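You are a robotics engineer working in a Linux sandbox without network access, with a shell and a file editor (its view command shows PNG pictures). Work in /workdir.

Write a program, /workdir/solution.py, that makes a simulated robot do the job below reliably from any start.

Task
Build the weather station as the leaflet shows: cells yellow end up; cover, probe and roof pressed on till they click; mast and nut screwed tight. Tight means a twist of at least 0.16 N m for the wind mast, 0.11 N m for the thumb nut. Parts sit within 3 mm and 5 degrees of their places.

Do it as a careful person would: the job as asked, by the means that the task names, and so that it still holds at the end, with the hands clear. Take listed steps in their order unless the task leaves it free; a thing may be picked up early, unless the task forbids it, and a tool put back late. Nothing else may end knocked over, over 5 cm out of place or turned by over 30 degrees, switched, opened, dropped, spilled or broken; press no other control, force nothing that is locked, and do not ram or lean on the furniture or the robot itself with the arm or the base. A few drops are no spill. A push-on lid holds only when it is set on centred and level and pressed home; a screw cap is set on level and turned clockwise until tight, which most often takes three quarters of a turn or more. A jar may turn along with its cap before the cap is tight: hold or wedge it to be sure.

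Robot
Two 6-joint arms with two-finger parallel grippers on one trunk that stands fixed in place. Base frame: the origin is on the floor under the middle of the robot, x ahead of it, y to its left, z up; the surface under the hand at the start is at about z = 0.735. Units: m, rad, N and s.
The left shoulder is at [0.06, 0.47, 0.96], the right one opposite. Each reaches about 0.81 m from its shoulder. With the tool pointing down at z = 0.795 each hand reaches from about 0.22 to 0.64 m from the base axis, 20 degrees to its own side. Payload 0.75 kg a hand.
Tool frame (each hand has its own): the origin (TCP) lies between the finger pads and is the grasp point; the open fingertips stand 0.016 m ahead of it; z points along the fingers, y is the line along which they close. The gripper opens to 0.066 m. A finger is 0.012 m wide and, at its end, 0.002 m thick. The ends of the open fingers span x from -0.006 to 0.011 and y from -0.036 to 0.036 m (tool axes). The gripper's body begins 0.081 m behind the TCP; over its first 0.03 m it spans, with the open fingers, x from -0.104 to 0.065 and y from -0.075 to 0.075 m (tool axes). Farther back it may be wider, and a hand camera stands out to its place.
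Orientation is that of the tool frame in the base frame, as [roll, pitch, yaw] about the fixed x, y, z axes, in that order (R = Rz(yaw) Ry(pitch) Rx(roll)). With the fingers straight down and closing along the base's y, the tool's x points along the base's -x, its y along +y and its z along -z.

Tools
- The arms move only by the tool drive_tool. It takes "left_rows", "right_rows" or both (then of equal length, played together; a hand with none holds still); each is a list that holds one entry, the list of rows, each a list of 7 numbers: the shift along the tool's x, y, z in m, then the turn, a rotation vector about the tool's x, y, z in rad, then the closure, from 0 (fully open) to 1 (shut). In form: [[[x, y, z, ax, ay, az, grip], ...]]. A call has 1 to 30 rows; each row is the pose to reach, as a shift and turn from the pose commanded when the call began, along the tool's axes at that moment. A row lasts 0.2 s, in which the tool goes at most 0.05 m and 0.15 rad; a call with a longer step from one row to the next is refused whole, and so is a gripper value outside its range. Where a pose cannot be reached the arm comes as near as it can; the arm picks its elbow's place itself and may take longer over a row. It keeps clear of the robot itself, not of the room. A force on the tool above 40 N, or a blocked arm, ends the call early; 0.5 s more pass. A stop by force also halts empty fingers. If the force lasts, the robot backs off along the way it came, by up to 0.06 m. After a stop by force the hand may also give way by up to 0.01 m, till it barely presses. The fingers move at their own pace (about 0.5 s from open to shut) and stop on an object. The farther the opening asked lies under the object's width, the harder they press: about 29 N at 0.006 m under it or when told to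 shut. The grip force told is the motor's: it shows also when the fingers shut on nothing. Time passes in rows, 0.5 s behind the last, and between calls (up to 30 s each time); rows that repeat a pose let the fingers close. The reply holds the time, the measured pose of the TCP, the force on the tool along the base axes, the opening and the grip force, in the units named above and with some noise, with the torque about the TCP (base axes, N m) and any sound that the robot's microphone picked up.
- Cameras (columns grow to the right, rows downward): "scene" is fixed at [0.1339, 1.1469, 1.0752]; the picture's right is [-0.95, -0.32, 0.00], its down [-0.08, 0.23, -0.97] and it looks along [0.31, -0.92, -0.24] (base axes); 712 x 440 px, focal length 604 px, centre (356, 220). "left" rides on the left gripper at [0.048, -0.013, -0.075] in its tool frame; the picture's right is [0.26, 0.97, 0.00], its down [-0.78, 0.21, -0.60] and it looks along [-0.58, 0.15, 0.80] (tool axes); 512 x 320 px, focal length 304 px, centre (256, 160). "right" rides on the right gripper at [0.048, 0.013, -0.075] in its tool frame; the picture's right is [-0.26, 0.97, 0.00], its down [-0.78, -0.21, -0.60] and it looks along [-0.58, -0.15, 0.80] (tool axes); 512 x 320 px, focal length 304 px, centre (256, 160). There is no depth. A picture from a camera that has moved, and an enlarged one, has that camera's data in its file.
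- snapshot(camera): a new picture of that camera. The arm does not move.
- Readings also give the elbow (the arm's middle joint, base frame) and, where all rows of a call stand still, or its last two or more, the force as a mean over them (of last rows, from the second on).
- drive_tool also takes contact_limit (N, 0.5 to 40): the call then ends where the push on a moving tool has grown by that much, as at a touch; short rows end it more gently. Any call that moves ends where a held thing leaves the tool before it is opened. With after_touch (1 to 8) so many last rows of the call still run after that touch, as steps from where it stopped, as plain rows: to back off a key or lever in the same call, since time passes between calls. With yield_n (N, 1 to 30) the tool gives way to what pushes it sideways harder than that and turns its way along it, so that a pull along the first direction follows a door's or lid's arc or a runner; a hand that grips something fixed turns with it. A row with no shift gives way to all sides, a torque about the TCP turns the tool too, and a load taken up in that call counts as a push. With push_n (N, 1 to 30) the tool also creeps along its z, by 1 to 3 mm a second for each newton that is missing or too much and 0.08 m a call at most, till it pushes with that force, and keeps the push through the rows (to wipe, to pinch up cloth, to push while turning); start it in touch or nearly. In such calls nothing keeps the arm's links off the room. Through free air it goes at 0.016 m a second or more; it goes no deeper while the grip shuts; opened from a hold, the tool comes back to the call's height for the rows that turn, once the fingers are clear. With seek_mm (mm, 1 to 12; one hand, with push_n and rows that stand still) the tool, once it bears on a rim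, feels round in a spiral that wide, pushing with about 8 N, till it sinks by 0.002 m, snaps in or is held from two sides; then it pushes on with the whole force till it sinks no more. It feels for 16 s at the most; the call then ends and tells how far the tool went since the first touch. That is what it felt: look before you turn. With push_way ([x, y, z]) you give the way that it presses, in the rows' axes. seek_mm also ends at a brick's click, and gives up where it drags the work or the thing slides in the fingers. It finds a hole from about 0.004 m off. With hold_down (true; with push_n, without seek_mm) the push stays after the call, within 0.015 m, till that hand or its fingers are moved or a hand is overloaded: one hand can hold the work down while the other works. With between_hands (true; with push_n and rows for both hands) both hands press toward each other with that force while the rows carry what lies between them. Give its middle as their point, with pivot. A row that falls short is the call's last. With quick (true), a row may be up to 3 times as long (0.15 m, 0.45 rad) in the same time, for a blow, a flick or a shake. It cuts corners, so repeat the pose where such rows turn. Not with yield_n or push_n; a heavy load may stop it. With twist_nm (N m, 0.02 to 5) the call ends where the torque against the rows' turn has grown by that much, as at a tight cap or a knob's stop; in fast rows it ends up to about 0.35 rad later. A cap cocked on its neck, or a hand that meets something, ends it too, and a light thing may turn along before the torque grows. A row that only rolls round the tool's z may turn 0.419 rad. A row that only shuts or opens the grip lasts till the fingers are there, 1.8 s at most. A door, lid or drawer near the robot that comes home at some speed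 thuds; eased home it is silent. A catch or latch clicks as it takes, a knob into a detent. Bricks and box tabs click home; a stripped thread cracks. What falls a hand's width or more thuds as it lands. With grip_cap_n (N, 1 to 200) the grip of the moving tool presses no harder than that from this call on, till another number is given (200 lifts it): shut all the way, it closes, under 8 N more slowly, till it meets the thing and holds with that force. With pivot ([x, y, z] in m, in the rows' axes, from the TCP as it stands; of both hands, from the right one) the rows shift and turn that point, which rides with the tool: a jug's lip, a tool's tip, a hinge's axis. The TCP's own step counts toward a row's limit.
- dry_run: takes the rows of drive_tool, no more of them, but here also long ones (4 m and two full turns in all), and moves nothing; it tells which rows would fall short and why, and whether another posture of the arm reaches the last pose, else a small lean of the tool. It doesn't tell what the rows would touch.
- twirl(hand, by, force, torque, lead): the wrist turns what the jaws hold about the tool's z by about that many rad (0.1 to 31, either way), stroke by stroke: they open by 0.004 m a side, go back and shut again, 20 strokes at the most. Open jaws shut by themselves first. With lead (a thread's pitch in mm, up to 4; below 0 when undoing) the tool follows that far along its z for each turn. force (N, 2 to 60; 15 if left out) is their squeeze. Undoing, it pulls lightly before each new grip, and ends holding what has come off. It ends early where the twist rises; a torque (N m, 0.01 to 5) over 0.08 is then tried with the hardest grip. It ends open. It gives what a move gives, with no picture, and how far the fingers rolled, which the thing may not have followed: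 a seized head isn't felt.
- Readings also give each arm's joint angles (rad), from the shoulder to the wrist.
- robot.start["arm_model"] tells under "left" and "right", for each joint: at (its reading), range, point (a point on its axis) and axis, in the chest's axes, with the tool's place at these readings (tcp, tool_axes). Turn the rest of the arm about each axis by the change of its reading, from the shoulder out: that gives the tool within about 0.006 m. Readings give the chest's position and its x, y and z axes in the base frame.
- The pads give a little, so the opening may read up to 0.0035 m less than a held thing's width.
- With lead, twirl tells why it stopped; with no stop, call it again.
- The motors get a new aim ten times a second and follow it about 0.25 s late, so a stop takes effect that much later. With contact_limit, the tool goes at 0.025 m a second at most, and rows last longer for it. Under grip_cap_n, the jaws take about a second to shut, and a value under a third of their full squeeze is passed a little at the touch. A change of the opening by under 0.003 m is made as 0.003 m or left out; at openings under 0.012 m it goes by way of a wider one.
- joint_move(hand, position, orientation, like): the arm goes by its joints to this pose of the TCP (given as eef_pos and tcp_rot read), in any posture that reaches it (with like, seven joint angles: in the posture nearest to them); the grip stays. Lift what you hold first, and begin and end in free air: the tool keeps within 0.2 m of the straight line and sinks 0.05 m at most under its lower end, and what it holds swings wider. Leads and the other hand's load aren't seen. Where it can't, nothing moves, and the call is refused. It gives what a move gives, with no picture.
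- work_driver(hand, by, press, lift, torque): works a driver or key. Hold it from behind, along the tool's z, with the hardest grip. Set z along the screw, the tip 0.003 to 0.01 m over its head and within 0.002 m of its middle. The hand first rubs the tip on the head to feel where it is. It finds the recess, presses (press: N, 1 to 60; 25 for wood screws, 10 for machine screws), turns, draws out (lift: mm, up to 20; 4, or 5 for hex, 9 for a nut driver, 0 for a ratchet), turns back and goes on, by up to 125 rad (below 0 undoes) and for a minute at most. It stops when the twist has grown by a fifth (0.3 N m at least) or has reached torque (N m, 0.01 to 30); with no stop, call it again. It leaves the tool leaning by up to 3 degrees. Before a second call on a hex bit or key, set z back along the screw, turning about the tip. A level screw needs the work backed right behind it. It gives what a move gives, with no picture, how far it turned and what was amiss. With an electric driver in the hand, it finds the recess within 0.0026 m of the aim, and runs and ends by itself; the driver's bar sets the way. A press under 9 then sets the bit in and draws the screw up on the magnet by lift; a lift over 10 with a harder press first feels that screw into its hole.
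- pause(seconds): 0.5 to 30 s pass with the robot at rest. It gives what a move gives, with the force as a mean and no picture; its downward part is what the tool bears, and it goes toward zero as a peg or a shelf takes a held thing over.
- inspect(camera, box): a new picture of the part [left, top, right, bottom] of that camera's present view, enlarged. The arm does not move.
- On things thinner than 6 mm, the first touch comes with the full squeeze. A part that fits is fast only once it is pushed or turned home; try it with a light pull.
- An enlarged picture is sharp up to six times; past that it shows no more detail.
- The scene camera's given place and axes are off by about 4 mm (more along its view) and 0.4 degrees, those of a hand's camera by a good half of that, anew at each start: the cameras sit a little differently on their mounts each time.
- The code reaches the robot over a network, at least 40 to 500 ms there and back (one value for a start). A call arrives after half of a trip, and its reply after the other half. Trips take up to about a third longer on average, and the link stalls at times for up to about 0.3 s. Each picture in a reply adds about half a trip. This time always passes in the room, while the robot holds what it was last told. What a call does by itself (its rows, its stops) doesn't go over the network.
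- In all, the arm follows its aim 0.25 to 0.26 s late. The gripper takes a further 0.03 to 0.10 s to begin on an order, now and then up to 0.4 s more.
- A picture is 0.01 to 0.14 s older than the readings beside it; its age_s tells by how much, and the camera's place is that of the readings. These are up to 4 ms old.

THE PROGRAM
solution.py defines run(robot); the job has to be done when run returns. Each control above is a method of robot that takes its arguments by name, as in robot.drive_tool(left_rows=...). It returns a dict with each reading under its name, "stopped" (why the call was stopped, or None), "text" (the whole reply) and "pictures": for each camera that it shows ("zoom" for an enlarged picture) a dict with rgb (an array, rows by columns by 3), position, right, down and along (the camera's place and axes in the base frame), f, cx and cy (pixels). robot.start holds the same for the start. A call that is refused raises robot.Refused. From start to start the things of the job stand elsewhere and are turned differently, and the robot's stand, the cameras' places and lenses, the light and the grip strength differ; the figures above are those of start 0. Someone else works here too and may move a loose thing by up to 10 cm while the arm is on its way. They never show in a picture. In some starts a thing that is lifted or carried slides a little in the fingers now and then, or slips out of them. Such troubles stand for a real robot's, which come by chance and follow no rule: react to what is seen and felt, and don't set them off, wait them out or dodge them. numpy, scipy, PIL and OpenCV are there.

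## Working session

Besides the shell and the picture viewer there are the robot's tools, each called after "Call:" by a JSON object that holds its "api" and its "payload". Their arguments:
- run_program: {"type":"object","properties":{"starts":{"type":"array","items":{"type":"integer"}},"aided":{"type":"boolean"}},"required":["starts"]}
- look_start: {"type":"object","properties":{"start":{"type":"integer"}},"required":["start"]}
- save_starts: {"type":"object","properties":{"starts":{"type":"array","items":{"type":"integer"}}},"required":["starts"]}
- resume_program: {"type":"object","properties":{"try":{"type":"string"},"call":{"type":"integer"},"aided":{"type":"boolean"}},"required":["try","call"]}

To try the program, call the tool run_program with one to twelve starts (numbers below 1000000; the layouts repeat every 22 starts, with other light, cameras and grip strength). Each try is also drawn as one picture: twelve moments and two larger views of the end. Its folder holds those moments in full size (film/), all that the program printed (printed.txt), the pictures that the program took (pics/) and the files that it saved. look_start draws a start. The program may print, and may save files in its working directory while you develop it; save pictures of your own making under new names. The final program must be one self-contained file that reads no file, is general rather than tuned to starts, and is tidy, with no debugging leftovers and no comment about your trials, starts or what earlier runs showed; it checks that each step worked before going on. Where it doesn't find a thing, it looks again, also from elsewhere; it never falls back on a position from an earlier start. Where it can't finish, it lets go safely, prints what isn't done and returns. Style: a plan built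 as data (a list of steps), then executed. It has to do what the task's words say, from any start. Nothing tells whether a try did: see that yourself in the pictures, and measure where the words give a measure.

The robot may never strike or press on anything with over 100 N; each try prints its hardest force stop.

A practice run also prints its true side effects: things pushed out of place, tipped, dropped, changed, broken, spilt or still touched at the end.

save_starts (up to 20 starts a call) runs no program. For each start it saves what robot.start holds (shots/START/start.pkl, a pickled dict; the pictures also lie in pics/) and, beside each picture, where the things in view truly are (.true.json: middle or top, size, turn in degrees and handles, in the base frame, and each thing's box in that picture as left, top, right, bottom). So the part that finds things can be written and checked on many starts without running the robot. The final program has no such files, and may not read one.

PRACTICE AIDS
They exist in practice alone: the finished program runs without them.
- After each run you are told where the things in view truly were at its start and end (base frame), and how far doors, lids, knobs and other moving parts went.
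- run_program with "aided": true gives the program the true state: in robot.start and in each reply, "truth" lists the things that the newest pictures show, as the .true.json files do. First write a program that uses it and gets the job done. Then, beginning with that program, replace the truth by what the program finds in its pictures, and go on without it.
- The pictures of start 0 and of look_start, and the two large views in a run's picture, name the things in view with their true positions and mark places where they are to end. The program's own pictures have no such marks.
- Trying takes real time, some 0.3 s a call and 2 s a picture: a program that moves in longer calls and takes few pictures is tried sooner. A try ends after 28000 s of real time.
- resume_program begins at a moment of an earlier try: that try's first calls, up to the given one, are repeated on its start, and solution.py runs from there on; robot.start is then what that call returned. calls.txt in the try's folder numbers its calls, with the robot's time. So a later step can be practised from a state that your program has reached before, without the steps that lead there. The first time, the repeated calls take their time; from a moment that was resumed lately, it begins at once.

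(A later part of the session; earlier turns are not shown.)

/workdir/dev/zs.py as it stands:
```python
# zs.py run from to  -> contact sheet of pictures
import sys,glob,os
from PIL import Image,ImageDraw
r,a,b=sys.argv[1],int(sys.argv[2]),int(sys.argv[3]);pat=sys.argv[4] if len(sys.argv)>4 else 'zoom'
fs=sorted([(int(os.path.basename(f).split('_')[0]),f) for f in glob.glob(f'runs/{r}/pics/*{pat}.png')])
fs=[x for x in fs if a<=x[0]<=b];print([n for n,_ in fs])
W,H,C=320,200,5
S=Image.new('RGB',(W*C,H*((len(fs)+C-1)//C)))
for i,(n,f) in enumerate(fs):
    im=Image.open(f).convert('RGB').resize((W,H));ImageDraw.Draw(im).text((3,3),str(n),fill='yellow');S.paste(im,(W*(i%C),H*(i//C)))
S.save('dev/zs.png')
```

```bash
cd /workdir; sed -n 1968,2192p solution.py; sed -n 2361,2410p solution.py; sed -n 2498,2570p solution.py; sed -n 916,970p solution.py
```

```text
# ------------------------------------------------------------------ the plan

@dataclass(frozen=True)
class Step:
    """A part goes on or into its host, down a guide of `travel` mm to `place` (mm, in the host's frame).

    The fingers that hold it push with up to `force`.  A part that `clicks` is pressed until it does,
    and drawn upright if it `may_lean` after that.
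    A screw gets a `first_turn` from the hand that brings it.  Its `twists` tell where it is held after that,
    the twist in N m up to which it is turned there, and the most turns.
    """
    part: str
    host: str
    place: tuple
    travel: float
    force: float = 9.0
    clicks: bool = False
    may_lean: bool = False
    first_turn: float = 0.0
    twists: tuple = ()

    @property
    def pressable(self):
        return f"{self.part} top" in GRIPS


PLAN = [
    Step("cell", "base", (HOLDER - CELL_STEP, 0, 26.5), 33.5, force=14),
    Step("cell", "base", (HOLDER + CELL_STEP, 0, 26.5), 33.5, force=14),
    Step("cover", "base", (HOLDER, 0, 27.1), 49, force=20, clicks=True),
    Step("probe", "base", (TEMP, 0, 27.5), 10, force=20, clicks=True, may_lean=True),
    Step("louvre", "probe", (0, 0, 10), 62),
    Step("louvre", "probe", (0, 0, 23), 49),
    Step("louvre", "probe", (0, 0, 36), 36),
    Step("louvre", "probe", (0, 0, 49), 23),
    Step("roof", "probe", (0, 0, 62.5), 9.5, force=20, clicks=True, may_lean=True),
    Step("tube", "base", (RAIN, 0, 26), 17.5),
    Step("funnel", "tube", (0, 0, 60), 10),
    Step("mast", "base", (WIND, 0, 27.5), 10, first_turn=20 * DEG,
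         twists=(("mast", 0.10, 5.5), ("mast collar", 0.16, 1.5))),
    Step("rotor", "mast", (0, 0, 99), 71),
    Step("ring", "mast", (0, 0, 129), 41),
    Step("vane", "mast", (0, 0, 137.3), 32.7),
    Step("nut", "mast", (0, 0, 162), 12, first_turn=45 * DEG, twists=(("nut", 0.12, 9),)),
]
HOSTS = {step.part: step.host for step in PLAN}


# ------------------------------------------------------------------ building

HOVER, TIPPED, PERCHED = 12 * MM, 8 * DEG, 20 * DEG
TOP_PUSH, SEATED, CENTRED, SQUARE, ROUNDS = 32.0, 2.3 * MM, 3 * MM, 4.5 * DEG, 16
STRAY, SHORT_STROKE, FIRM_TURN, TWIST_MARGIN = 3.5 * MM, 50 * DEG, 70 * DEG, 0.02
PROBE_FOOT, PROBE_REACH, PLUMB = np.array([TEMP, 0, 32.5]) * MM, 60 * MM, 1.5 * MM
AWKWARD, CLEARING_COST, LAYING_COST, TIP_COST = 4.0, 1.5, 5.0, 20.0
NEIGHBOURHOOD, SWINGS, LAID_DOWN = 0.13, (-22, -16, -12, -8, 8, 12, 16, 22), ("probe", "mast")

# A way to get at a part: what is put aside first, the socket by which the base is swung, the base after that,
# and whether only the fingertips then reach the part.
Clearing = collections.namedtuple("Clearing", "cost blockers socket base by_tips")


def credit(thing, support, views, scene):
    """How well the pictures bear out a fitted part, from 0 to 1."""
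    share, count = support
    return share * min(count / 12, 1) * colouring(thing, views, scene, unseen=1.0)


def slips(T, hand):
    """A held part's pose, and those to which it may have slid or tipped between the pads."""
    across = hand[:3, 1]
    return [T] + [shifted(T, slip * MM * way) for slip in (-7, 7) for way in (UP, np.cross(UP, across))] \
        + [turned(T, tip * DEG * across, apply(hand, PAD)) for tip in (-7, 7, -16, 16, -28, 28)]


def best_fit(thing, guesses, spread, views, scene):
    """Fits a part from one guess after another, the likeliest first, and keeps the best; returns its credit."""
    trials = []
    for number, T in enumerate(guesses):
        thing.T = T
        support = fit({thing: belief(thing, *spread)}, views, scene, (7, 5, 3, 2, 1.2, 0.8), 0.8 * MM)[thing]
        trials.append((credit(thing, support, views, scene) * (0.93 if number else 1), number, thing.T))
    worth, _, thing.T = max(trials)
    return worth


class Builder(Bench):
    """Takes the parts, puts them in their places and checks them there."""

    def __init__(self, robot):
        super().__init__(robot)
        self.mishaps = Trouble, robot.Refused, np.linalg.LinAlgError
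        self.placed, self.fast = None, False    # this step's part once it is on, and whether it has clicked or is tight
        self.passes = 0                         # how often it has been twisted or drawn upright
        self.upset, self.stale = False, True    # whether the hands have to be freed, and the parts to be found anew
        self.swings = []                        # the sockets by which the base is swung aside, and its poses before
        self.clearings_left = 5

    def host(self, step):
        return next(thing for thing in [self.base] + self.built if thing.kind == step.host)

    def seat(self, step, height=0.0, turn=0.0):
        """A level pose over the step's place, along the axis of its host."""
        place = apply(self.host(step).T, np.array(step.place) * MM + height * UP)
        return pose(place, self.base.T[:3, :3] @ rot_z(turn))

    def offset(self, step, thing):
        """Where a part's foot is, seen from its seat."""
        return apply(inv(self.seat(step)), thing.T[:3, 3])

    def squared(self, step, thing, height):
        """The pose nearest to a part's own in which it stands straight, so far over its seat."""
        axes = self.seat(step)[:3, :3]
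        turn = heading(axes.T @ rot(swing(thing.T[:3, 2], axes[:, 2])) @ thing.T[:3, 0])
        return self.seat(step, height, math.pi * round(turn / math.pi) if thing.kind == "cover" else turn)

    # Measuring

    def close_views(self, subject, elevation, side=None):
        """Two pictures by the nearer hand's camera, and all that may show in them."""
        arm = min(self.arms, key=lambda arm: norm(subject.middle - arm.shoulder))
        self.park(arm.other)
        if arm.drift > MOST_DRIFT:
            self.park(arm)
        return self.views_of(arm, subject, elevation, side), self.scene(arm)

    def examine(self, thing):
        """Fits a loose part to new close pictures, from several guesses, as an inner edge may pass for its contour."""
        side = thing.T[:3, 2] if thing.kind in ("cover", "tube") and lean(thing.T) > 0.5 else None
        views, scene = self.close_views(Subject(thing, thing.middle, thing.shape.radius + 12 * MM), 38 * DEG, side)
        guesses, trials = [shifted(thing.T, shift) for shift in (0, 0, *circle(3 * MM, 0, 4))], []
        guesses += [thing.T @ pose(rotation=rot_z(math.pi))] if thing.kind in SPINS else []
        for number, T in enumerate(guesses):
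            thing.T = T
            fit({thing: resting_belief(thing, self.mat, 4 * MM)}, views, scene, (6, 4) * (not number) + (2.5, 1.5), MM)
            support = fit({thing: grounded_belief(thing, self.mat)}, views, scene, (2.5, 1.5, 0.8, 0.5), 0.7 * MM)
            trials.append((credit(thing, support[thing], views, scene), number, thing.T))
        worth, _, thing.T = max(trials)
        if worth < 0.25:
            raise Trouble(f"the {thing.kind} is not where it was")
        if back_to_front(thing, views):
            turn_over(thing)

    def track(self, step, views, scene):
        """Follows the base, which may slide, and lays the pictures true on the step's host."""
        base, host = self.base, self.host(step)
        prior = belief(base, (1.5 * MM, 1.5 * MM, FIXED), (FIXED, FIXED, 0.006))
        share, _ = fit({base: prior}, views, scene, (3, 2, 1.2), 2.5 * MM, self.riders(base), 10 * MM)[base]
        fit({host: belief(host)}, views, scene, (3, 2, 1.2), 2 * MM, self.riders(host), 7 * MM)
        if share < 0.35:
            raise Trouble("the station is not where it was")

    def riders(self, host):
        return [thing for thing in self.built if thing is not self.placed and host.kind in ("base", HOSTS[thing.kind])]

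    def find_held(self, step, arm, elevation):
        """Fits the part that is held over its seat to pictures of both cameras; tells whether it shows there."""
        thing, host, watcher = arm.load, self.host(step), arm.other
        entry, top = self.seat(step, step.travel * MM)[:3, 3], apply(thing.T, [0, 0, min(thing.shape.height, 0.08)])
        radius = max(norm(top - entry) / 2 + 16 * MM, min(thing.shape.radius, 0.05) + 8 * MM)
        subject = Subject(thing, (entry + top) / 2 - UP * 8 * MM, radius, entry + circle(12 * MM, 0, 16))
        views = self.views_of(watcher, subject, elevation) + [arm.look()]
        scene, before = self.scene(watcher), thing.T
        self.track(step, views, scene)
        best_fit(thing, slips(before, arm.hand), (3 * MM, (0.05, 0.15, 0.05), arm.hand[:3, :3]), views, scene)
        beliefs = {host: belief(host), thing: belief(thing, MM, 0.02)}
        support = fit(beliefs, views, scene, (2, 1.2, 0.8, 0.5), MM, self.riders(host))
        return credit(thing, support[thing], views, scene) > 0.2

    def measure_load(self, step, arm):
        """Notes how the held part sits in the hand."""
        for elevation in (20, 36):
            if self.find_held(step, arm, elevation * DEG):
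                return arm.hold(arm.load)
            arm.load.T = arm.hand @ arm.grip
        raise Trouble(f"the {step.part} does not show in the fingers as it should")

    def find_placed(self, step, elevation):
        """Fits the part that has been put on to new pictures; tells whether it shows on its seat."""
        thing, host, span = self.placed, self.host(step), step.travel * MM + self.placed.shape.height
        ball = self.seat(step, span / 2 - 6 * MM)[:3, 3], max(span / 2, thing.shape.radius, 20 * MM) + 18 * MM
        expected = np.clip(self.offset(step, thing)[2], 0, step.travel * MM)
        thing.T = self.squared(step, thing, expected)
        views, scene = self.close_views(Subject(thing, *ball), elevation)
        self.track(step, views, scene)
        guesses = [pose((0, 0, height)) for height in np.r_[expected, np.arange(0, step.travel + 6, 6) * MM]]
        guesses += [pose(rotation=rot_z(turn * DEG)) for turn in SPINS.get(thing.kind, ())[1:]]
        guesses += [pose((0, 0, (step.travel - 2) * MM), rot(tip)) for tip in circle(PERCHED, 0, 8)]
        spread = (1.5 * MM, 1.5 * MM, 3 * MM), (0.05, 0.05, 0.2)
        worth = best_fit(thing, self.squared(step, thing, 0.0) @ guesses, spread, views, scene)
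        beliefs = {host: belief(host), thing: belief(thing, *spread)}
        fit(beliefs, views, scene, (2.5, 1.5, 0.8, 0.5), 1.5 * MM, self.riders(host))
        if back_to_front(thing, views):
            turn_over(thing)
        return worth > 0.32 and self.offset(step, thing)[2] > -2 * SEATED

    def check(self, step):
        """Returns how high the part that has been put on stands over its seat, or None if it has to be put on anew.

        What seems amiss is looked at again from higher up.
        """
        thing, askew = self.placed, None
        for elevation in (24, 38, 52):
            if self.find_placed(step, elevation * DEG):
                askew, offset = thing.T, self.offset(step, thing)
                if lean(thing.T) > math.pi / 2:
                    break
                stuck = offset[2] >= SEATED and not (step.pressable or step.twists)
                amiss = max(lean(thing.T) / SQUARE, norm(offset[:2]) / CENTRED)
                if not stuck and amiss < (2 if self.fast or step.twists else 1):
                    if not (step.clicks and self.fast):     # what has clicked keeps its slant
                        thing.T = self.squared(step, thing, offset[2] if offset[2] > SEATED else 0.0)
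                    return offset[2]
        if self.fast:
            thing.T = self.squared(step, thing, 0.0)
        elif askew is None:
            self.built.remove(thing)
            self.placed = None
        else:
            thing.T = askew
            return None
        raise Trouble(f"the {thing.kind} does not show in its place")

    # Carrying

    def lower(self, step, arm, patience):
        """Lowers the held part toward its seat; tells whether it got far enough to be let go.

        Until it is inside its guide, it is pushed with no more than `patience`.
        """
        arm.clicked, inside = False, False
        for reply, push in itertools.islice(arm.descent(arm.grip[:3, 3], self.seat(step)[2, 3]), 60):
            *aside, height = self.offset(step, arm.load)
            if not (inside or arm.clicked) and norm(aside) > 2 * CENTRED:
                break
            inside = height < (step.travel - 2.5) * MM or arm.clicked
            home = arm.clicked if step.clicks else inside and push > 2 if step.twists else push and height < 1.8 * MM
            if home or reply["stopped"] or push > (step.force if inside else patience) or height < -3 * MM:
                break
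        arm.ease()
        if not arm.grips:
            raise Trouble(f"the {step.part} has left the fingers")
        return inside and (step.twists or step.pressable or height < 3 * SEATED)

    def lift_off(self, step, arm):
        arm.slide(shifted(arm.hand, UP * max(step.travel * MM + HOVER - self.offset(step, arm.load)[2], 3 * MM)))

    def put_on(self, step):
        """Lines the part up over its seat and lowers it, anew if it meets a rim; a screw gets its first turn."""
        arm, goal = self.fetch(step)
        self.carry(arm, [goal])
        for patience in step.force * np.array([0.5, 0.5, 0.75, 1]):
            self.measure_load(step, arm)
            if lean(arm.load.T) > TIPPED:
                self.carry(arm, [goal])
                self.measure_load(step, arm)
            hand = self.squared(step, arm.load, (step.travel + 3) * MM) @ inv(arm.grip)
            aligned = arm.settle(hand, arm.grip[:3, 3], np.array([0.7, 0.7, 2]) * MM)
            if aligned and self.lower(step, arm, patience):
                break
            self.lift_off(step, arm)
        else:
            raise Trouble(f"the {step.part} does not go in")
        if step.first_turn:
            arm.orbit(shifted(arm.hand, -2 * MM * UP), self.seat(step)[:3, 3], -step.first_turn)
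            arm.ease()
        self.leave_on(arm)
        self.fast = step.clicks and arm.clicked

    def leave_on(self, arm):
        self.placed, self.fast, self.passes = arm.load, False, 0
        self.loose.remove(arm.load)
        self.built.append(arm.load)
        arm.let_go()

    def free_hands(self, step):
        """Sets down what is still held, and takes both hands out of the way."""
        for arm in self.arms:
            if arm.engaged:
                arm.ease()
            over_seat = arm.load and norm(self.offset(step, arm.load)[:2]) < 20 * MM
            if arm.load and arm.grips:
                if over_seat:
                    self.lift_off(step, arm)
                self.unload(arm)
            elif over_seat:
                self.leave_on(arm)
            elif arm.engaged:
                arm.let_go()
        self.park(self.arms[1])
        for arm in self.arms:
            if not self.park(arm):
                arm.slide(shifted(arm.hand, LIFT * UP))
                raise Trouble(f"the {arm.name} hand finds no way out")
        self.upset = False

    def advance(self, step):
        """Does what the step needs next; tells whether it is seen to be done."""
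        if self.upset:
            self.free_hands(step)
        while self.stale:
            self.take_stock(collections.Counter(s.part for s in PLAN) - collections.Counter(t.kind for t in self.built))
            self.stale = self.make_room()
        if not self.placed and any(thing.kind == step.part for thing in self.loose):
            self.put_on(step)
        elif not self.placed:       # a part that is nowhere else may be on its seat
            self.placed = Thing(step.part, self.seat(step))
            self.built.append(self.placed)
        height = self.check(step)
        if height is None:
            self.put_on(step)
        elif step.twists and (height >= SEATED or not self.fast):
            spot, twist, turns = stage = step.twists[self.passes % len(step.twists)]
            margin = TWIST_MARGIN * (self.passes < len(step.twists))    # a screw that still runs may seem to resist
            self.fast = self.wind(step, spot, twist + margin, turns) and stage is step.twists[-1]
            self.passes += 1
        elif height < SEATED and (self.fast or not step.clicks):
            return not step.may_lean or self.true_up()
        else:
            self.fast |= self.press(step)
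        return False

    def carry_out(self, step):
        """Works at a step until it is done, starting afresh after a mishap; tells whether that worked."""
        self.placed, self.fast, self.passes = None, False, 0
        for _ in range(ROUNDS):
            try:
                if self.advance(step):
                    self.placed.shape = HUBS.get(step.part, self.placed.shape)
                    return True
            except self.mishaps as mishap:
                print(f"{step.part}: {mishap}")
                self.upset = self.stale = True
        return False

    def withdraw(self, step):
        for _ in range(3):
            try:
                return self.free_hands(step)
            except self.mishaps as mishap:
                print(f"withdrawing: {mishap}")


def run(robot):
    builder = Builder(robot)
    left = list(itertools.dropwhile(builder.carry_out, PLAN))
    builder.withdraw((left or PLAN)[0])
    print("Not done: " + ", ".join(step.part for step in left) if left else "The weather station is built.")
def colouring(thing, views, scene, unseen=0.0):
    """How well the pixels that a thing would cover have its colours, from 0 to 1."""
    shares = {}
    for view in views:
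        eye, around = view.eye, in_line(view.eye, thing, scene)
        corners = view.project(apply(thing.T, thing.shape.points))
        pixels = np.dstack(np.meshgrid(*np.linspace(corners.min(0), corners.max(0), 22).T)).reshape(-1, 2)
        pixels = pixels[view.shows(pixels)]
        if len(pixels) == 0:
            continue
        pieces, rays = [(p, thing.T) for p in thing.shape.solids] + around, view.rays(pixels)
        entries = np.array([p.entry((eye - T[:3, 3]) @ T[:3, :3], rays @ T[:3, :3]) for p, T in pieces])
        front, rgb = np.where(np.isfinite(entries.min(0)), entries.argmin(0), -1), view.colours(pixels[None])[0]
        for k, piece in enumerate(thing.shape.solids):
            if piece.colour != "steel":
                shares.setdefault(piece.finish, []).extend(likeness(rgb[front == k], piece.finish))
    means = [np.mean(share) for share in shares.values() if len(share) > 8]
    return float(np.prod(means)) ** (1 / len(means)) if means else unseen


def cover_sense(cover, view):
    """Above zero if the cover shows a rim round a hollow at its foot, or none at its head; zero if no end shows."""
    ways, half = circle(1, 0, 48), cover.shape.points.max(0)
    ways /= np.abs(ways).max(1, keepdims=True)
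    for sign, end in ((1, 0 * UP), (-1, half * UP)):
        pixels = view.project(apply(cover.T, np.array([end + ways * (half - inset * MM) for inset in (1.8, 5.5)])))
        if sign * unit(apply(cover.T, end) - view.eye) @ cover.T[:3, 2] > 0.35 and view.shows(pixels).all():
            rim, inside = np.log(view.colours(pixels)[..., 2] + 6.0).mean(1)
            return sign * (rim - inside - 0.14)
    return 0.0


def tube_sense(tube, view):
    """Above zero if the tube's scale runs up to its head, below zero if it stops short; zero if it does not show."""
    phases, round_it = np.arange(-0.5, 10.5, 1 / 16), circle(17 * MM, 0, 72)
    near = round_it[round_it @ unit(apply(inv(tube.T), view.eye) * [1, 1, 0]) > 3 * MM]
    pixels = view.project(apply(tube.T, near + (SCALE_START + SCALE_PITCH * phases)[:, None, None] * UP))
    light = np.log(view.colours(pixels).mean(-1) + 6.0)
    dark = ndimage.uniform_filter1d(ndimage.black_tophat(light, (9, 1)), 3, axis=1) * view.shows(pixels).all(0)
    marks = (dark * np.exp(2j * math.pi * phases)[:, None]).reshape(11, 16, -1).mean(1)
    marks = (marks * np.exp(-1j * np.angle(marks[:7].sum(0)))).real
    middle, head = max(zip(np.median(marks[:7], 0), np.median(marks[8:], 0)))
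    return head - 0.3 * middle if middle > 0.012 else 0.0


def back_to_front(thing, views):
    """Whether a part that looks alike from both ends shows by its details that the ends have been mixed up."""
    sense = {"cover": cover_sense, "tube": tube_sense}.get(thing.kind)
    return bool(sense) and sum(sense(thing, view) for view in views) < 0


def turn_over(thing):
    """Swaps a part's two ends."""
    thing.T = turned(thing.T, math.pi * thing.T[:3, 1], thing.middle)
```

```bash
cd /workdir; python3 dev/zs.py 055_start184 950 1100 zoom; cp dev/zs.png dev/zs184.png; python3 dev/zs.py 055_start180 600 800 zoom; cp dev/zs.png dev/zs180.png
```

```text
[951, 953, 965, 967, 987, 990, 992, 995, 1007, 1009, 1022, 1025, 1040, 1042, 1059, 1063]
[634, 636, 649, 652, 673, 676, 680, 683, 697, 701, 716, 719, 751, 753, 756, 759, 773, 775]
```

View /workdir/dev/zs184.png

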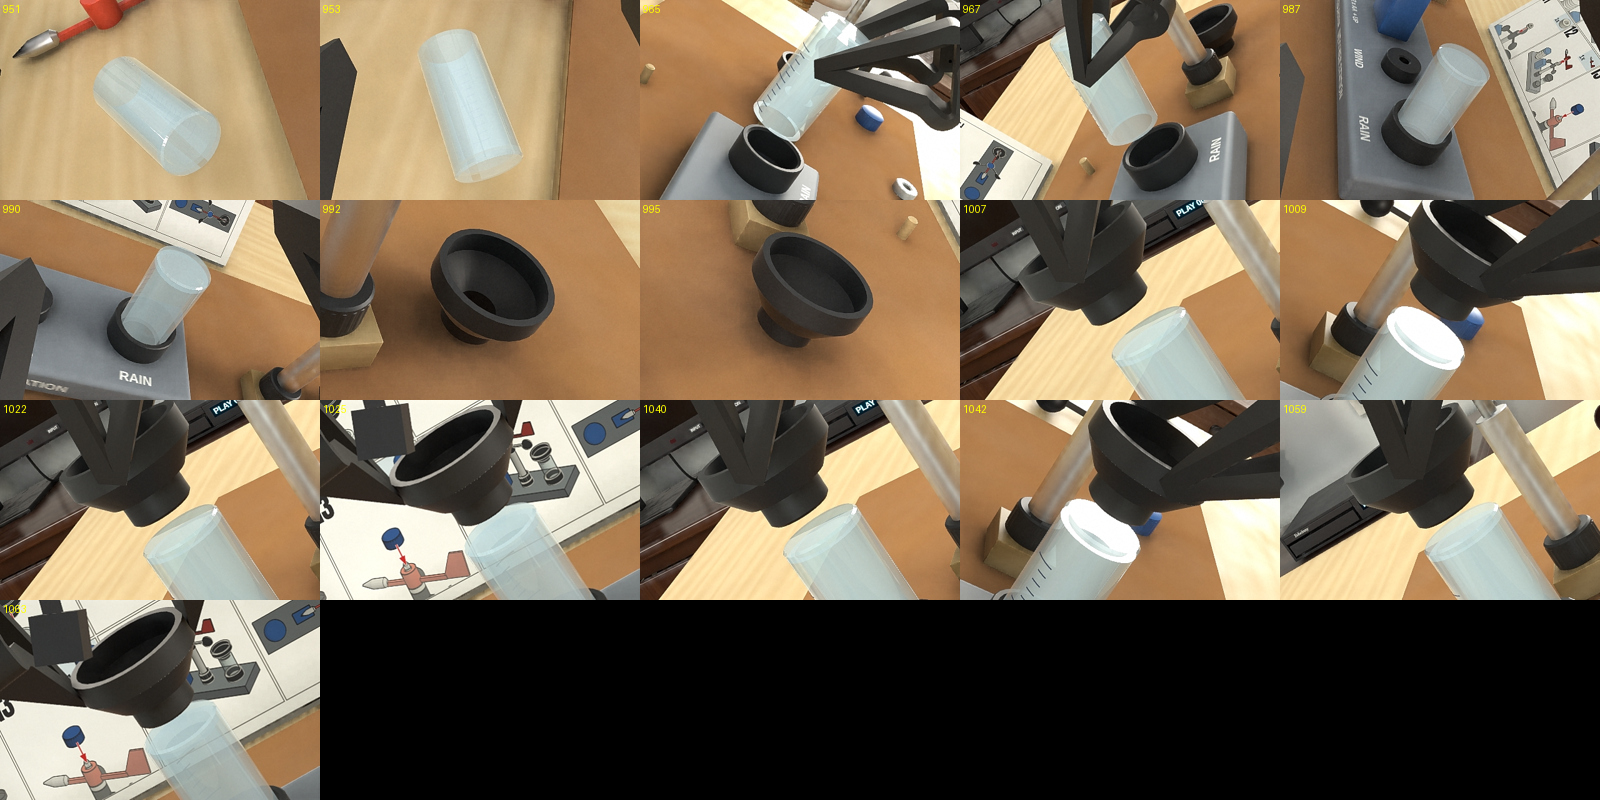

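View /workdir/dev/zs180.png

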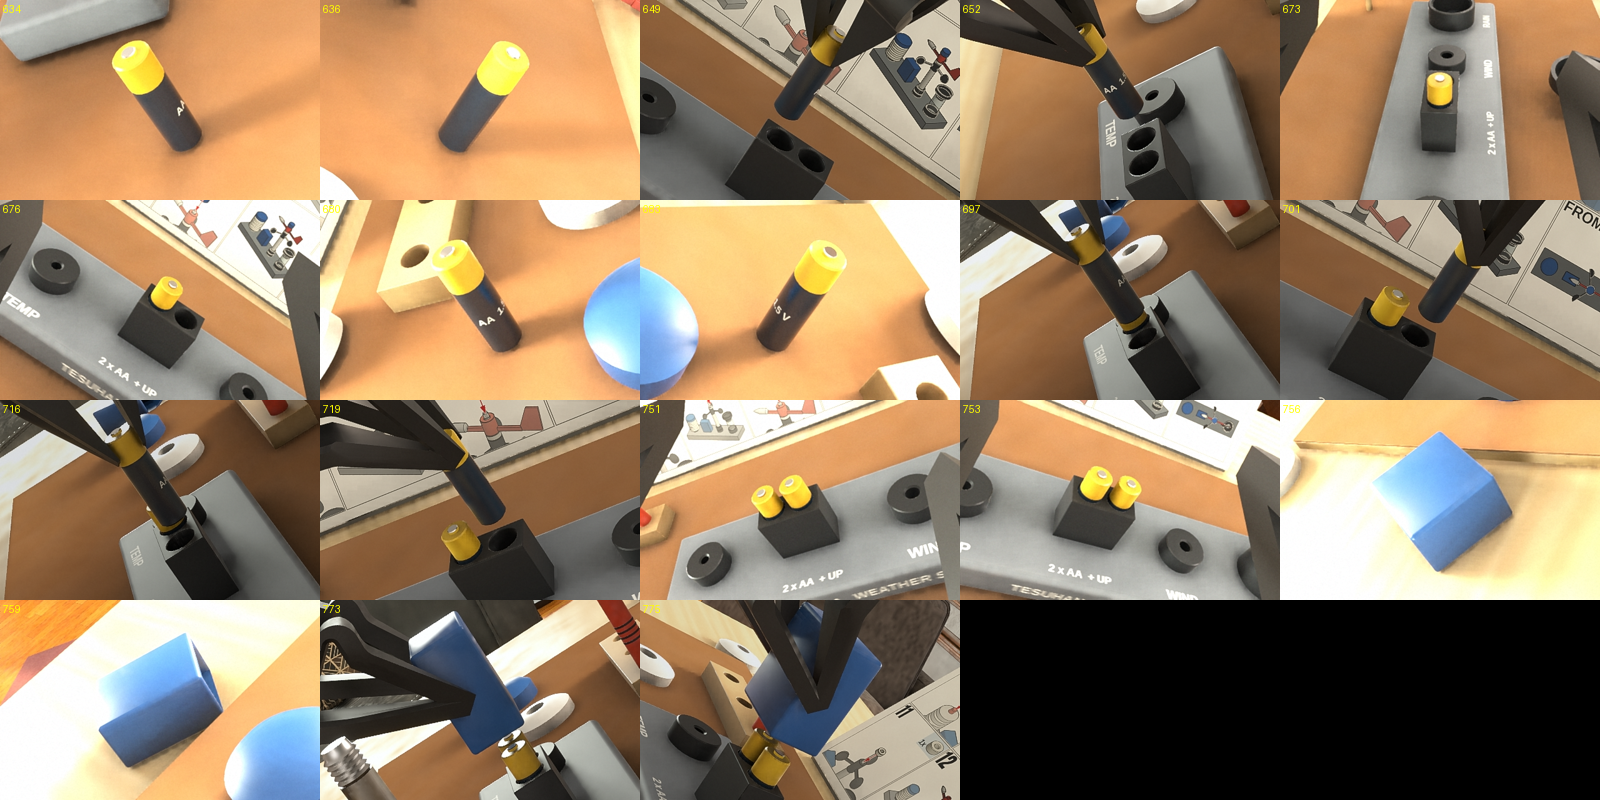

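```bash
cd /workdir; ls runs/055_start184 runs/055_start180; cat dev/zs.py; diff dev/final_051.py dev/final_055.py
```

```text
runs/055_start180:
calls.txt
film
film.png
pics
printed.txt
solution.py

runs/055_start184:
calls.txt
film
film.png
pics
printed.txt
solution.py
# zs.py run from to  -> contact sheet of pictures
import sys,glob,os
from PIL import Image,ImageDraw
r,a,b=sys.argv[1],int(sys.argv[2]),int(sys.argv[3]);pat=sys.argv[4] if len(sys.argv)>4 else 'zoom'
fs=sorted([(int(os.path.basename(f).split('_')[0]),f) for f in glob.glob(f'runs/{r}/pics/*{pat}.png')])
fs=[x for x in fs if a<=x[0]<=b];print([n for n,_ in fs])
W,H,C=320,200,5
S=Image.new('RGB',(W*C,H*((len(fs)+C-1)//C)))
for i,(n,f) in enumerate(fs):
    im=Image.open(f).convert('RGB').resize((W,H));ImageDraw.Draw(im).text((3,3),str(n),fill='yellow');S.paste(im,(W*(i%C),H*(i//C)))
S.save('dev/zs.png')
2007c2007
<          twists=(("mast", 0.12, 5.5), ("mast collar", 0.18, 1.5))),
---
>          twists=(("mast", 0.10, 5.5), ("mast collar", 0.16, 1.5))),
2011c2011
<     Step("nut", "mast", (0, 0, 162), 12, first_turn=45 * DEG, twists=(("nut", 0.14, 9),)),
---
>     Step("nut", "mast", (0, 0, 162), 12, first_turn=45 * DEG, twists=(("nut", 0.12, 9),)),
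2019,2020c2019,2020
< TOP_PUSH, SEATED, CENTRED, SQUARE, ROUNDS = 32.0, 2.3 * MM, 3 * MM, 4.5 * DEG, 12
< STRAY, SHORT_STROKE, FIRM_TURN = 3.5 * MM, 50 * DEG, 70 * DEG
---
> TOP_PUSH, SEATED, CENTRED, SQUARE, ROUNDS = 32.0, 2.3 * MM, 3 * MM, 4.5 * DEG, 16
> STRAY, SHORT_STROKE, FIRM_TURN, TWIST_MARGIN = 3.5 * MM, 50 * DEG, 70 * DEG, 0.02
2098,2100c2098,2101
<         before, trials = thing.T, []
<         for number, shift in enumerate([0 * UP, 0 * UP, *circle(3 * MM, 0, 4)]):
<             thing.T = shifted(before, shift)
---
>         guesses, trials = [shifted(thing.T, shift) for shift in (0, 0, *circle(3 * MM, 0, 4))], []
>         guesses += [thing.T @ pose(rotation=rot_z(math.pi))] if thing.kind in SPINS else []
>         for number, T in enumerate(guesses):
>             thing.T = T
2534,2535c2535,2537
<             stage = step.twists[self.passes % len(step.twists)]
<             self.fast = self.wind(step, *stage) and stage is step.twists[-1]
---
>             spot, twist, turns = stage = step.twists[self.passes % len(step.twists)]
>             margin = TWIST_MARGIN * (self.passes < len(step.twists))    # a screw that still runs may seem to resist
>             self.fast = self.wind(step, spot, twist + margin, turns) and stage is step.twists[-1]
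```

```bash
cd /workdir; python3 dev/zs.py 055_start180 900 1080 zoom; cp dev/zs.png dev/zs180.png; ls dev | tr '\n' ' '; echo; sed -n 355,398p solution.py; sed -n 1890,1946p solution.py; sed -n 2252,2271p solution.py; nproc
```

```text
[917, 920, 923, 925, 936, 938, 963, 966, 968, 971, 973, 976, 978, 981]
AB.sh build.py cal.py col.py crop.py dbg.py dbg2.py det.py dist.py e1.py e10.py e11.py e12.py e13.py e14.py e15.py e16.py e17.py e18.py e19.py e2.py e20.py e21.py e22.py e23.py e24.py e25.py e26.py e27.py e28.py e29.py e3.py e30.py e31.py e32.py e33.py e34.py e35.py e36.py e37.py e38.py e39.py e4.py e40.py e41.py e42.py e43.py e44.py e45.py e46.py e47.py e48.py e49.py e5.py e50.py e51.py e52.py e53.py e54.py e55.py e6.py e60.py e61.py e62.py e63.py e64.py e7.py e8.py e9.py f0.pkl f1.pkl f11.pkl f14.pkl f16.pkl f18.pkl f2.pkl f7.pkl fbak final_051.py final_055.py fing.py fit1.py found.py fr.py fr2.py grip.py harness.py kin.py lib.py lib0.py lint.py log.py mot.py ortho.py own.py p1.py p2.pkl p2.py p3.py plan.py plan2.py plot.py room1.py room2.py sfm.py shape2.py shape3.py shapefit.py sheet.py show.py sim.py src_029 src_037 src_039 src_040 src_040pre src_041 src_043 src_044 src_046 src_047 src_048 src_049 src_050 src_051 src_055 stuck1.pkl stuck2.pkl sub.py sweep.py t_a.py t_cal.py t_drop.py t_e.py t_e2.py t_e3.py t_exp.py t_full.py t_parts.py t_r.py t_stock.py t_tips.py t_twist.py t_undo.py tr13.pkl tr16.pkl tr2.pkl tr7.pkl v0.pkl v1.pkl v11.pkl v14.pkl v16.pkl v18.pkl v2.pkl v7.pkl whole.py why.py why2.py why3.py why4.py x_common.py zs.png zs.py zs180.png zs184.png zs2.png 

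# ------------------------------------------------------- pictures and fitting

FIXED = 1e-6        # the spread of what a fit is to leave as it is


def sigmoid(x):
    return 0.5 + 0.5 * np.tanh(0.5 * x)


def likeness(rgb, colour):
    """How much balanced pixels look like a colour of the kit, from 0 to 1."""
    r, g, b = np.moveaxis(np.log(rgb + 6.0), -1, 0)
    light, warm = np.log(rgb.mean(-1) + 6.0), r - b
    if colour == "blue":
        return sigmoid((-warm - 0.35) / 0.09)
    if colour == "red":
        return sigmoid((r - g - 0.60) / 0.07)
    if colour == "yellow":
        return sigmoid((g - b - 0.58) / 0.07) * sigmoid((0.42 - (r - g)) / 0.05)
    if colour == "mat":
        return sigmoid((r - g - 0.23) / 0.02) * sigmoid((0.5 - (r - g)) / 0.04) * sigmoid((warm - 0.5) / 0.05)
    if colour == "black":
        return sigmoid((math.log(68) - light) / 0.16) * sigmoid((0.5 - warm) / 0.1)
    if colour == "glossy black":
        return sigmoid((math.log(150) - light - 0.9 * np.abs(warm)) / 0.14) * sigmoid((0.55 - warm) / 0.07)
    if colour == "shade":
        return np.full(light.shape, 0.6)
    plain = sigmoid((0.21 - warm) / 0.05) * sigmoid((warm + 0.4) / 0.06)
    if colour == "white":
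        return plain * sigmoid((light - math.log(115)) / 0.2)
    return plain * sigmoid((light - math.log(66)) / 0.16)


def contrast_cues(rgb, colour):
    """Measures that fall by about 1 where a part of this colour gives way to its background."""
    r, g, b = np.moveaxis(np.log(rgb + 6.0), -1, 0)
    light, warm = np.log(rgb.mean(-1) + 6.0), r - b
    return np.array({"blue": [-warm / 0.3], "red": [(r - g) / 0.25], "yellow": [(g - b) / 0.25],
                     "black": [-(light + 0.6 * warm) / 0.5], "shade": [-light / 0.25],
                     "white": [-abs(warm) / 0.15, light / 0.4], "grey": [-abs(warm) / 0.2, light / 0.7],
                     "mat": [(r - g) / 0.12, -light / 0.4]}[colour])


    def take_stock(self, wanted):
        """Finds the loose parts, given as a count by kind; if any is missing, it looks a second time."""
        views = self.survey()
        if self.base is None:
            self.get_bearings(views)
        self.find_station(views)
        self.loose = search(wanted, views, self.mat, self.things(*self.loose)) if wanted else []
        missing = wanted - collections.Counter(thing.kind for thing in self.loose)
        if missing:
            self.loose += search(missing, views + self.survey(), self.mat, self.things())

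    def viewpoints(self, arm, subject, elevation, side):
        """Joint angles from which the camera sees a subject, the best first.

        The best are near and at about this elevation; if a level direction is given, they look along or against it.
        """
        lost, queue = functools.cache(functools.partial(subject.lost, scene=self.scene(arm))), []
        distances = np.repeat(0.165 + subject.radius + np.array([0, 0.05, 0.11, 0.18, 0.26]), 3)
        rolls, rises = itertools.cycle((0, -0.6, 0.6)), np.array([14, 22, 31, 41, 52, 64, 80]) * DEG
        mounts = np.array([pose((0, 0, -distance), rot_z(roll)) for distance, roll in zip(distances, rolls)])
        for azimuth, rise in itertools.product(np.arange(0, 360, 12) * DEG, rises):
            axes = rot_z(azimuth) @ rot_y(math.pi / 2 + rise) @ rot_z(-math.pi / 2)
            cameras = pose(subject.middle, axes) @ mounts
            qs = arm.joints(cameras @ inv(arm.true_mount))
            costs = 4 * distances + 0.4 * strain(qs) + 0.12 * np.abs(qs - arm.q).max(1) + 4 * (rise - elevation) ** 2
            costs += self.chance.normal(0, 0.08) - (0 if side is None else 4 * min(abs(side @ axes[:, 2]), 0.8))
            queue += [(costs[k], tuple(cameras[k, :3, 3]), tuple(qs[k])) for k in np.flatnonzero(arm.in_range(qs))]
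        heapq.heapify(queue)
        while queue:
            cost, eye, q = heapq.heappop(queue)
            if eye:
                heapq.heappush(queue, (cost + 5 * lost(eye), (), q))
            else:
                yield np.array(q)

    def go_to_see(self, arm, subject, elevation, side=None):
        """Takes the camera to the best free viewpoint; returns the level direction across its line of sight."""
        if arm.width < FULL_OPENING - 4 * MM:
            arm.open_to(FULL_OPENING)
        room = self.room(arm)
        free = (q for q in self.viewpoints(arm, subject, elevation, side)
                if room.spare(q, FULL_OPENING, 20 * MM) >= 20 * MM)
        for q in itertools.islice(free, 4):
            if self.try_going(arm, q):
                return unit(np.cross(subject.middle - (arm.hand @ arm.true_mount)[:3, 3], UP))
        raise Trouble(f"the {arm.name} camera finds no place to look from")

    def views_of(self, arm, subject, elevation, side=None):
        """Two enlarged pictures of a subject, from different sides."""
        views = []
        for _ in range(2):
            side = self.go_to_see(arm, subject, elevation, side)
            views.append(arm.look(subject.middle, subject.radius))
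        return views

    # Places to set things down

    def fetch(self, step):
        """Takes the step's part, if need be anew by way of a stage; returns the arm that holds it, and its goal."""
        candidates = [self.placed] if self.placed else [thing for thing in self.loose if thing.kind == step.part]
        thing = min(candidates, key=lambda thing: max(self.pick_cost(thing), AWKWARD) + norm(self.offset(step, thing)))
        top = step.travel * MM + HOVER
        for _ in range(4):
            if not self.placed:
                self.examine(thing)
            sunk = top - apply(inv(self.seat(step)) @ thing.T, thing.shape.points)[:, 2].min()
            rooms, rise = self.rooms(thing), max(sunk, HOVER) if self.placed else LIFT
            goal = Site(thing.at(self.seat(step)), rooms, top, self.seat(step, 0, -step.first_turn), spins=True)
            hold, site = first_leg(Site(thing, rooms, rise), goal, lambda: self.stages(thing, rooms))
            self.pick(thing, hold, rise)
            if site is goal:
                return hold.arm, goal
            self.set_down(hold.arm, [site])
        raise Trouble(f"no hand gets a useful hold on the {step.part}")

    # Making room

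2
```

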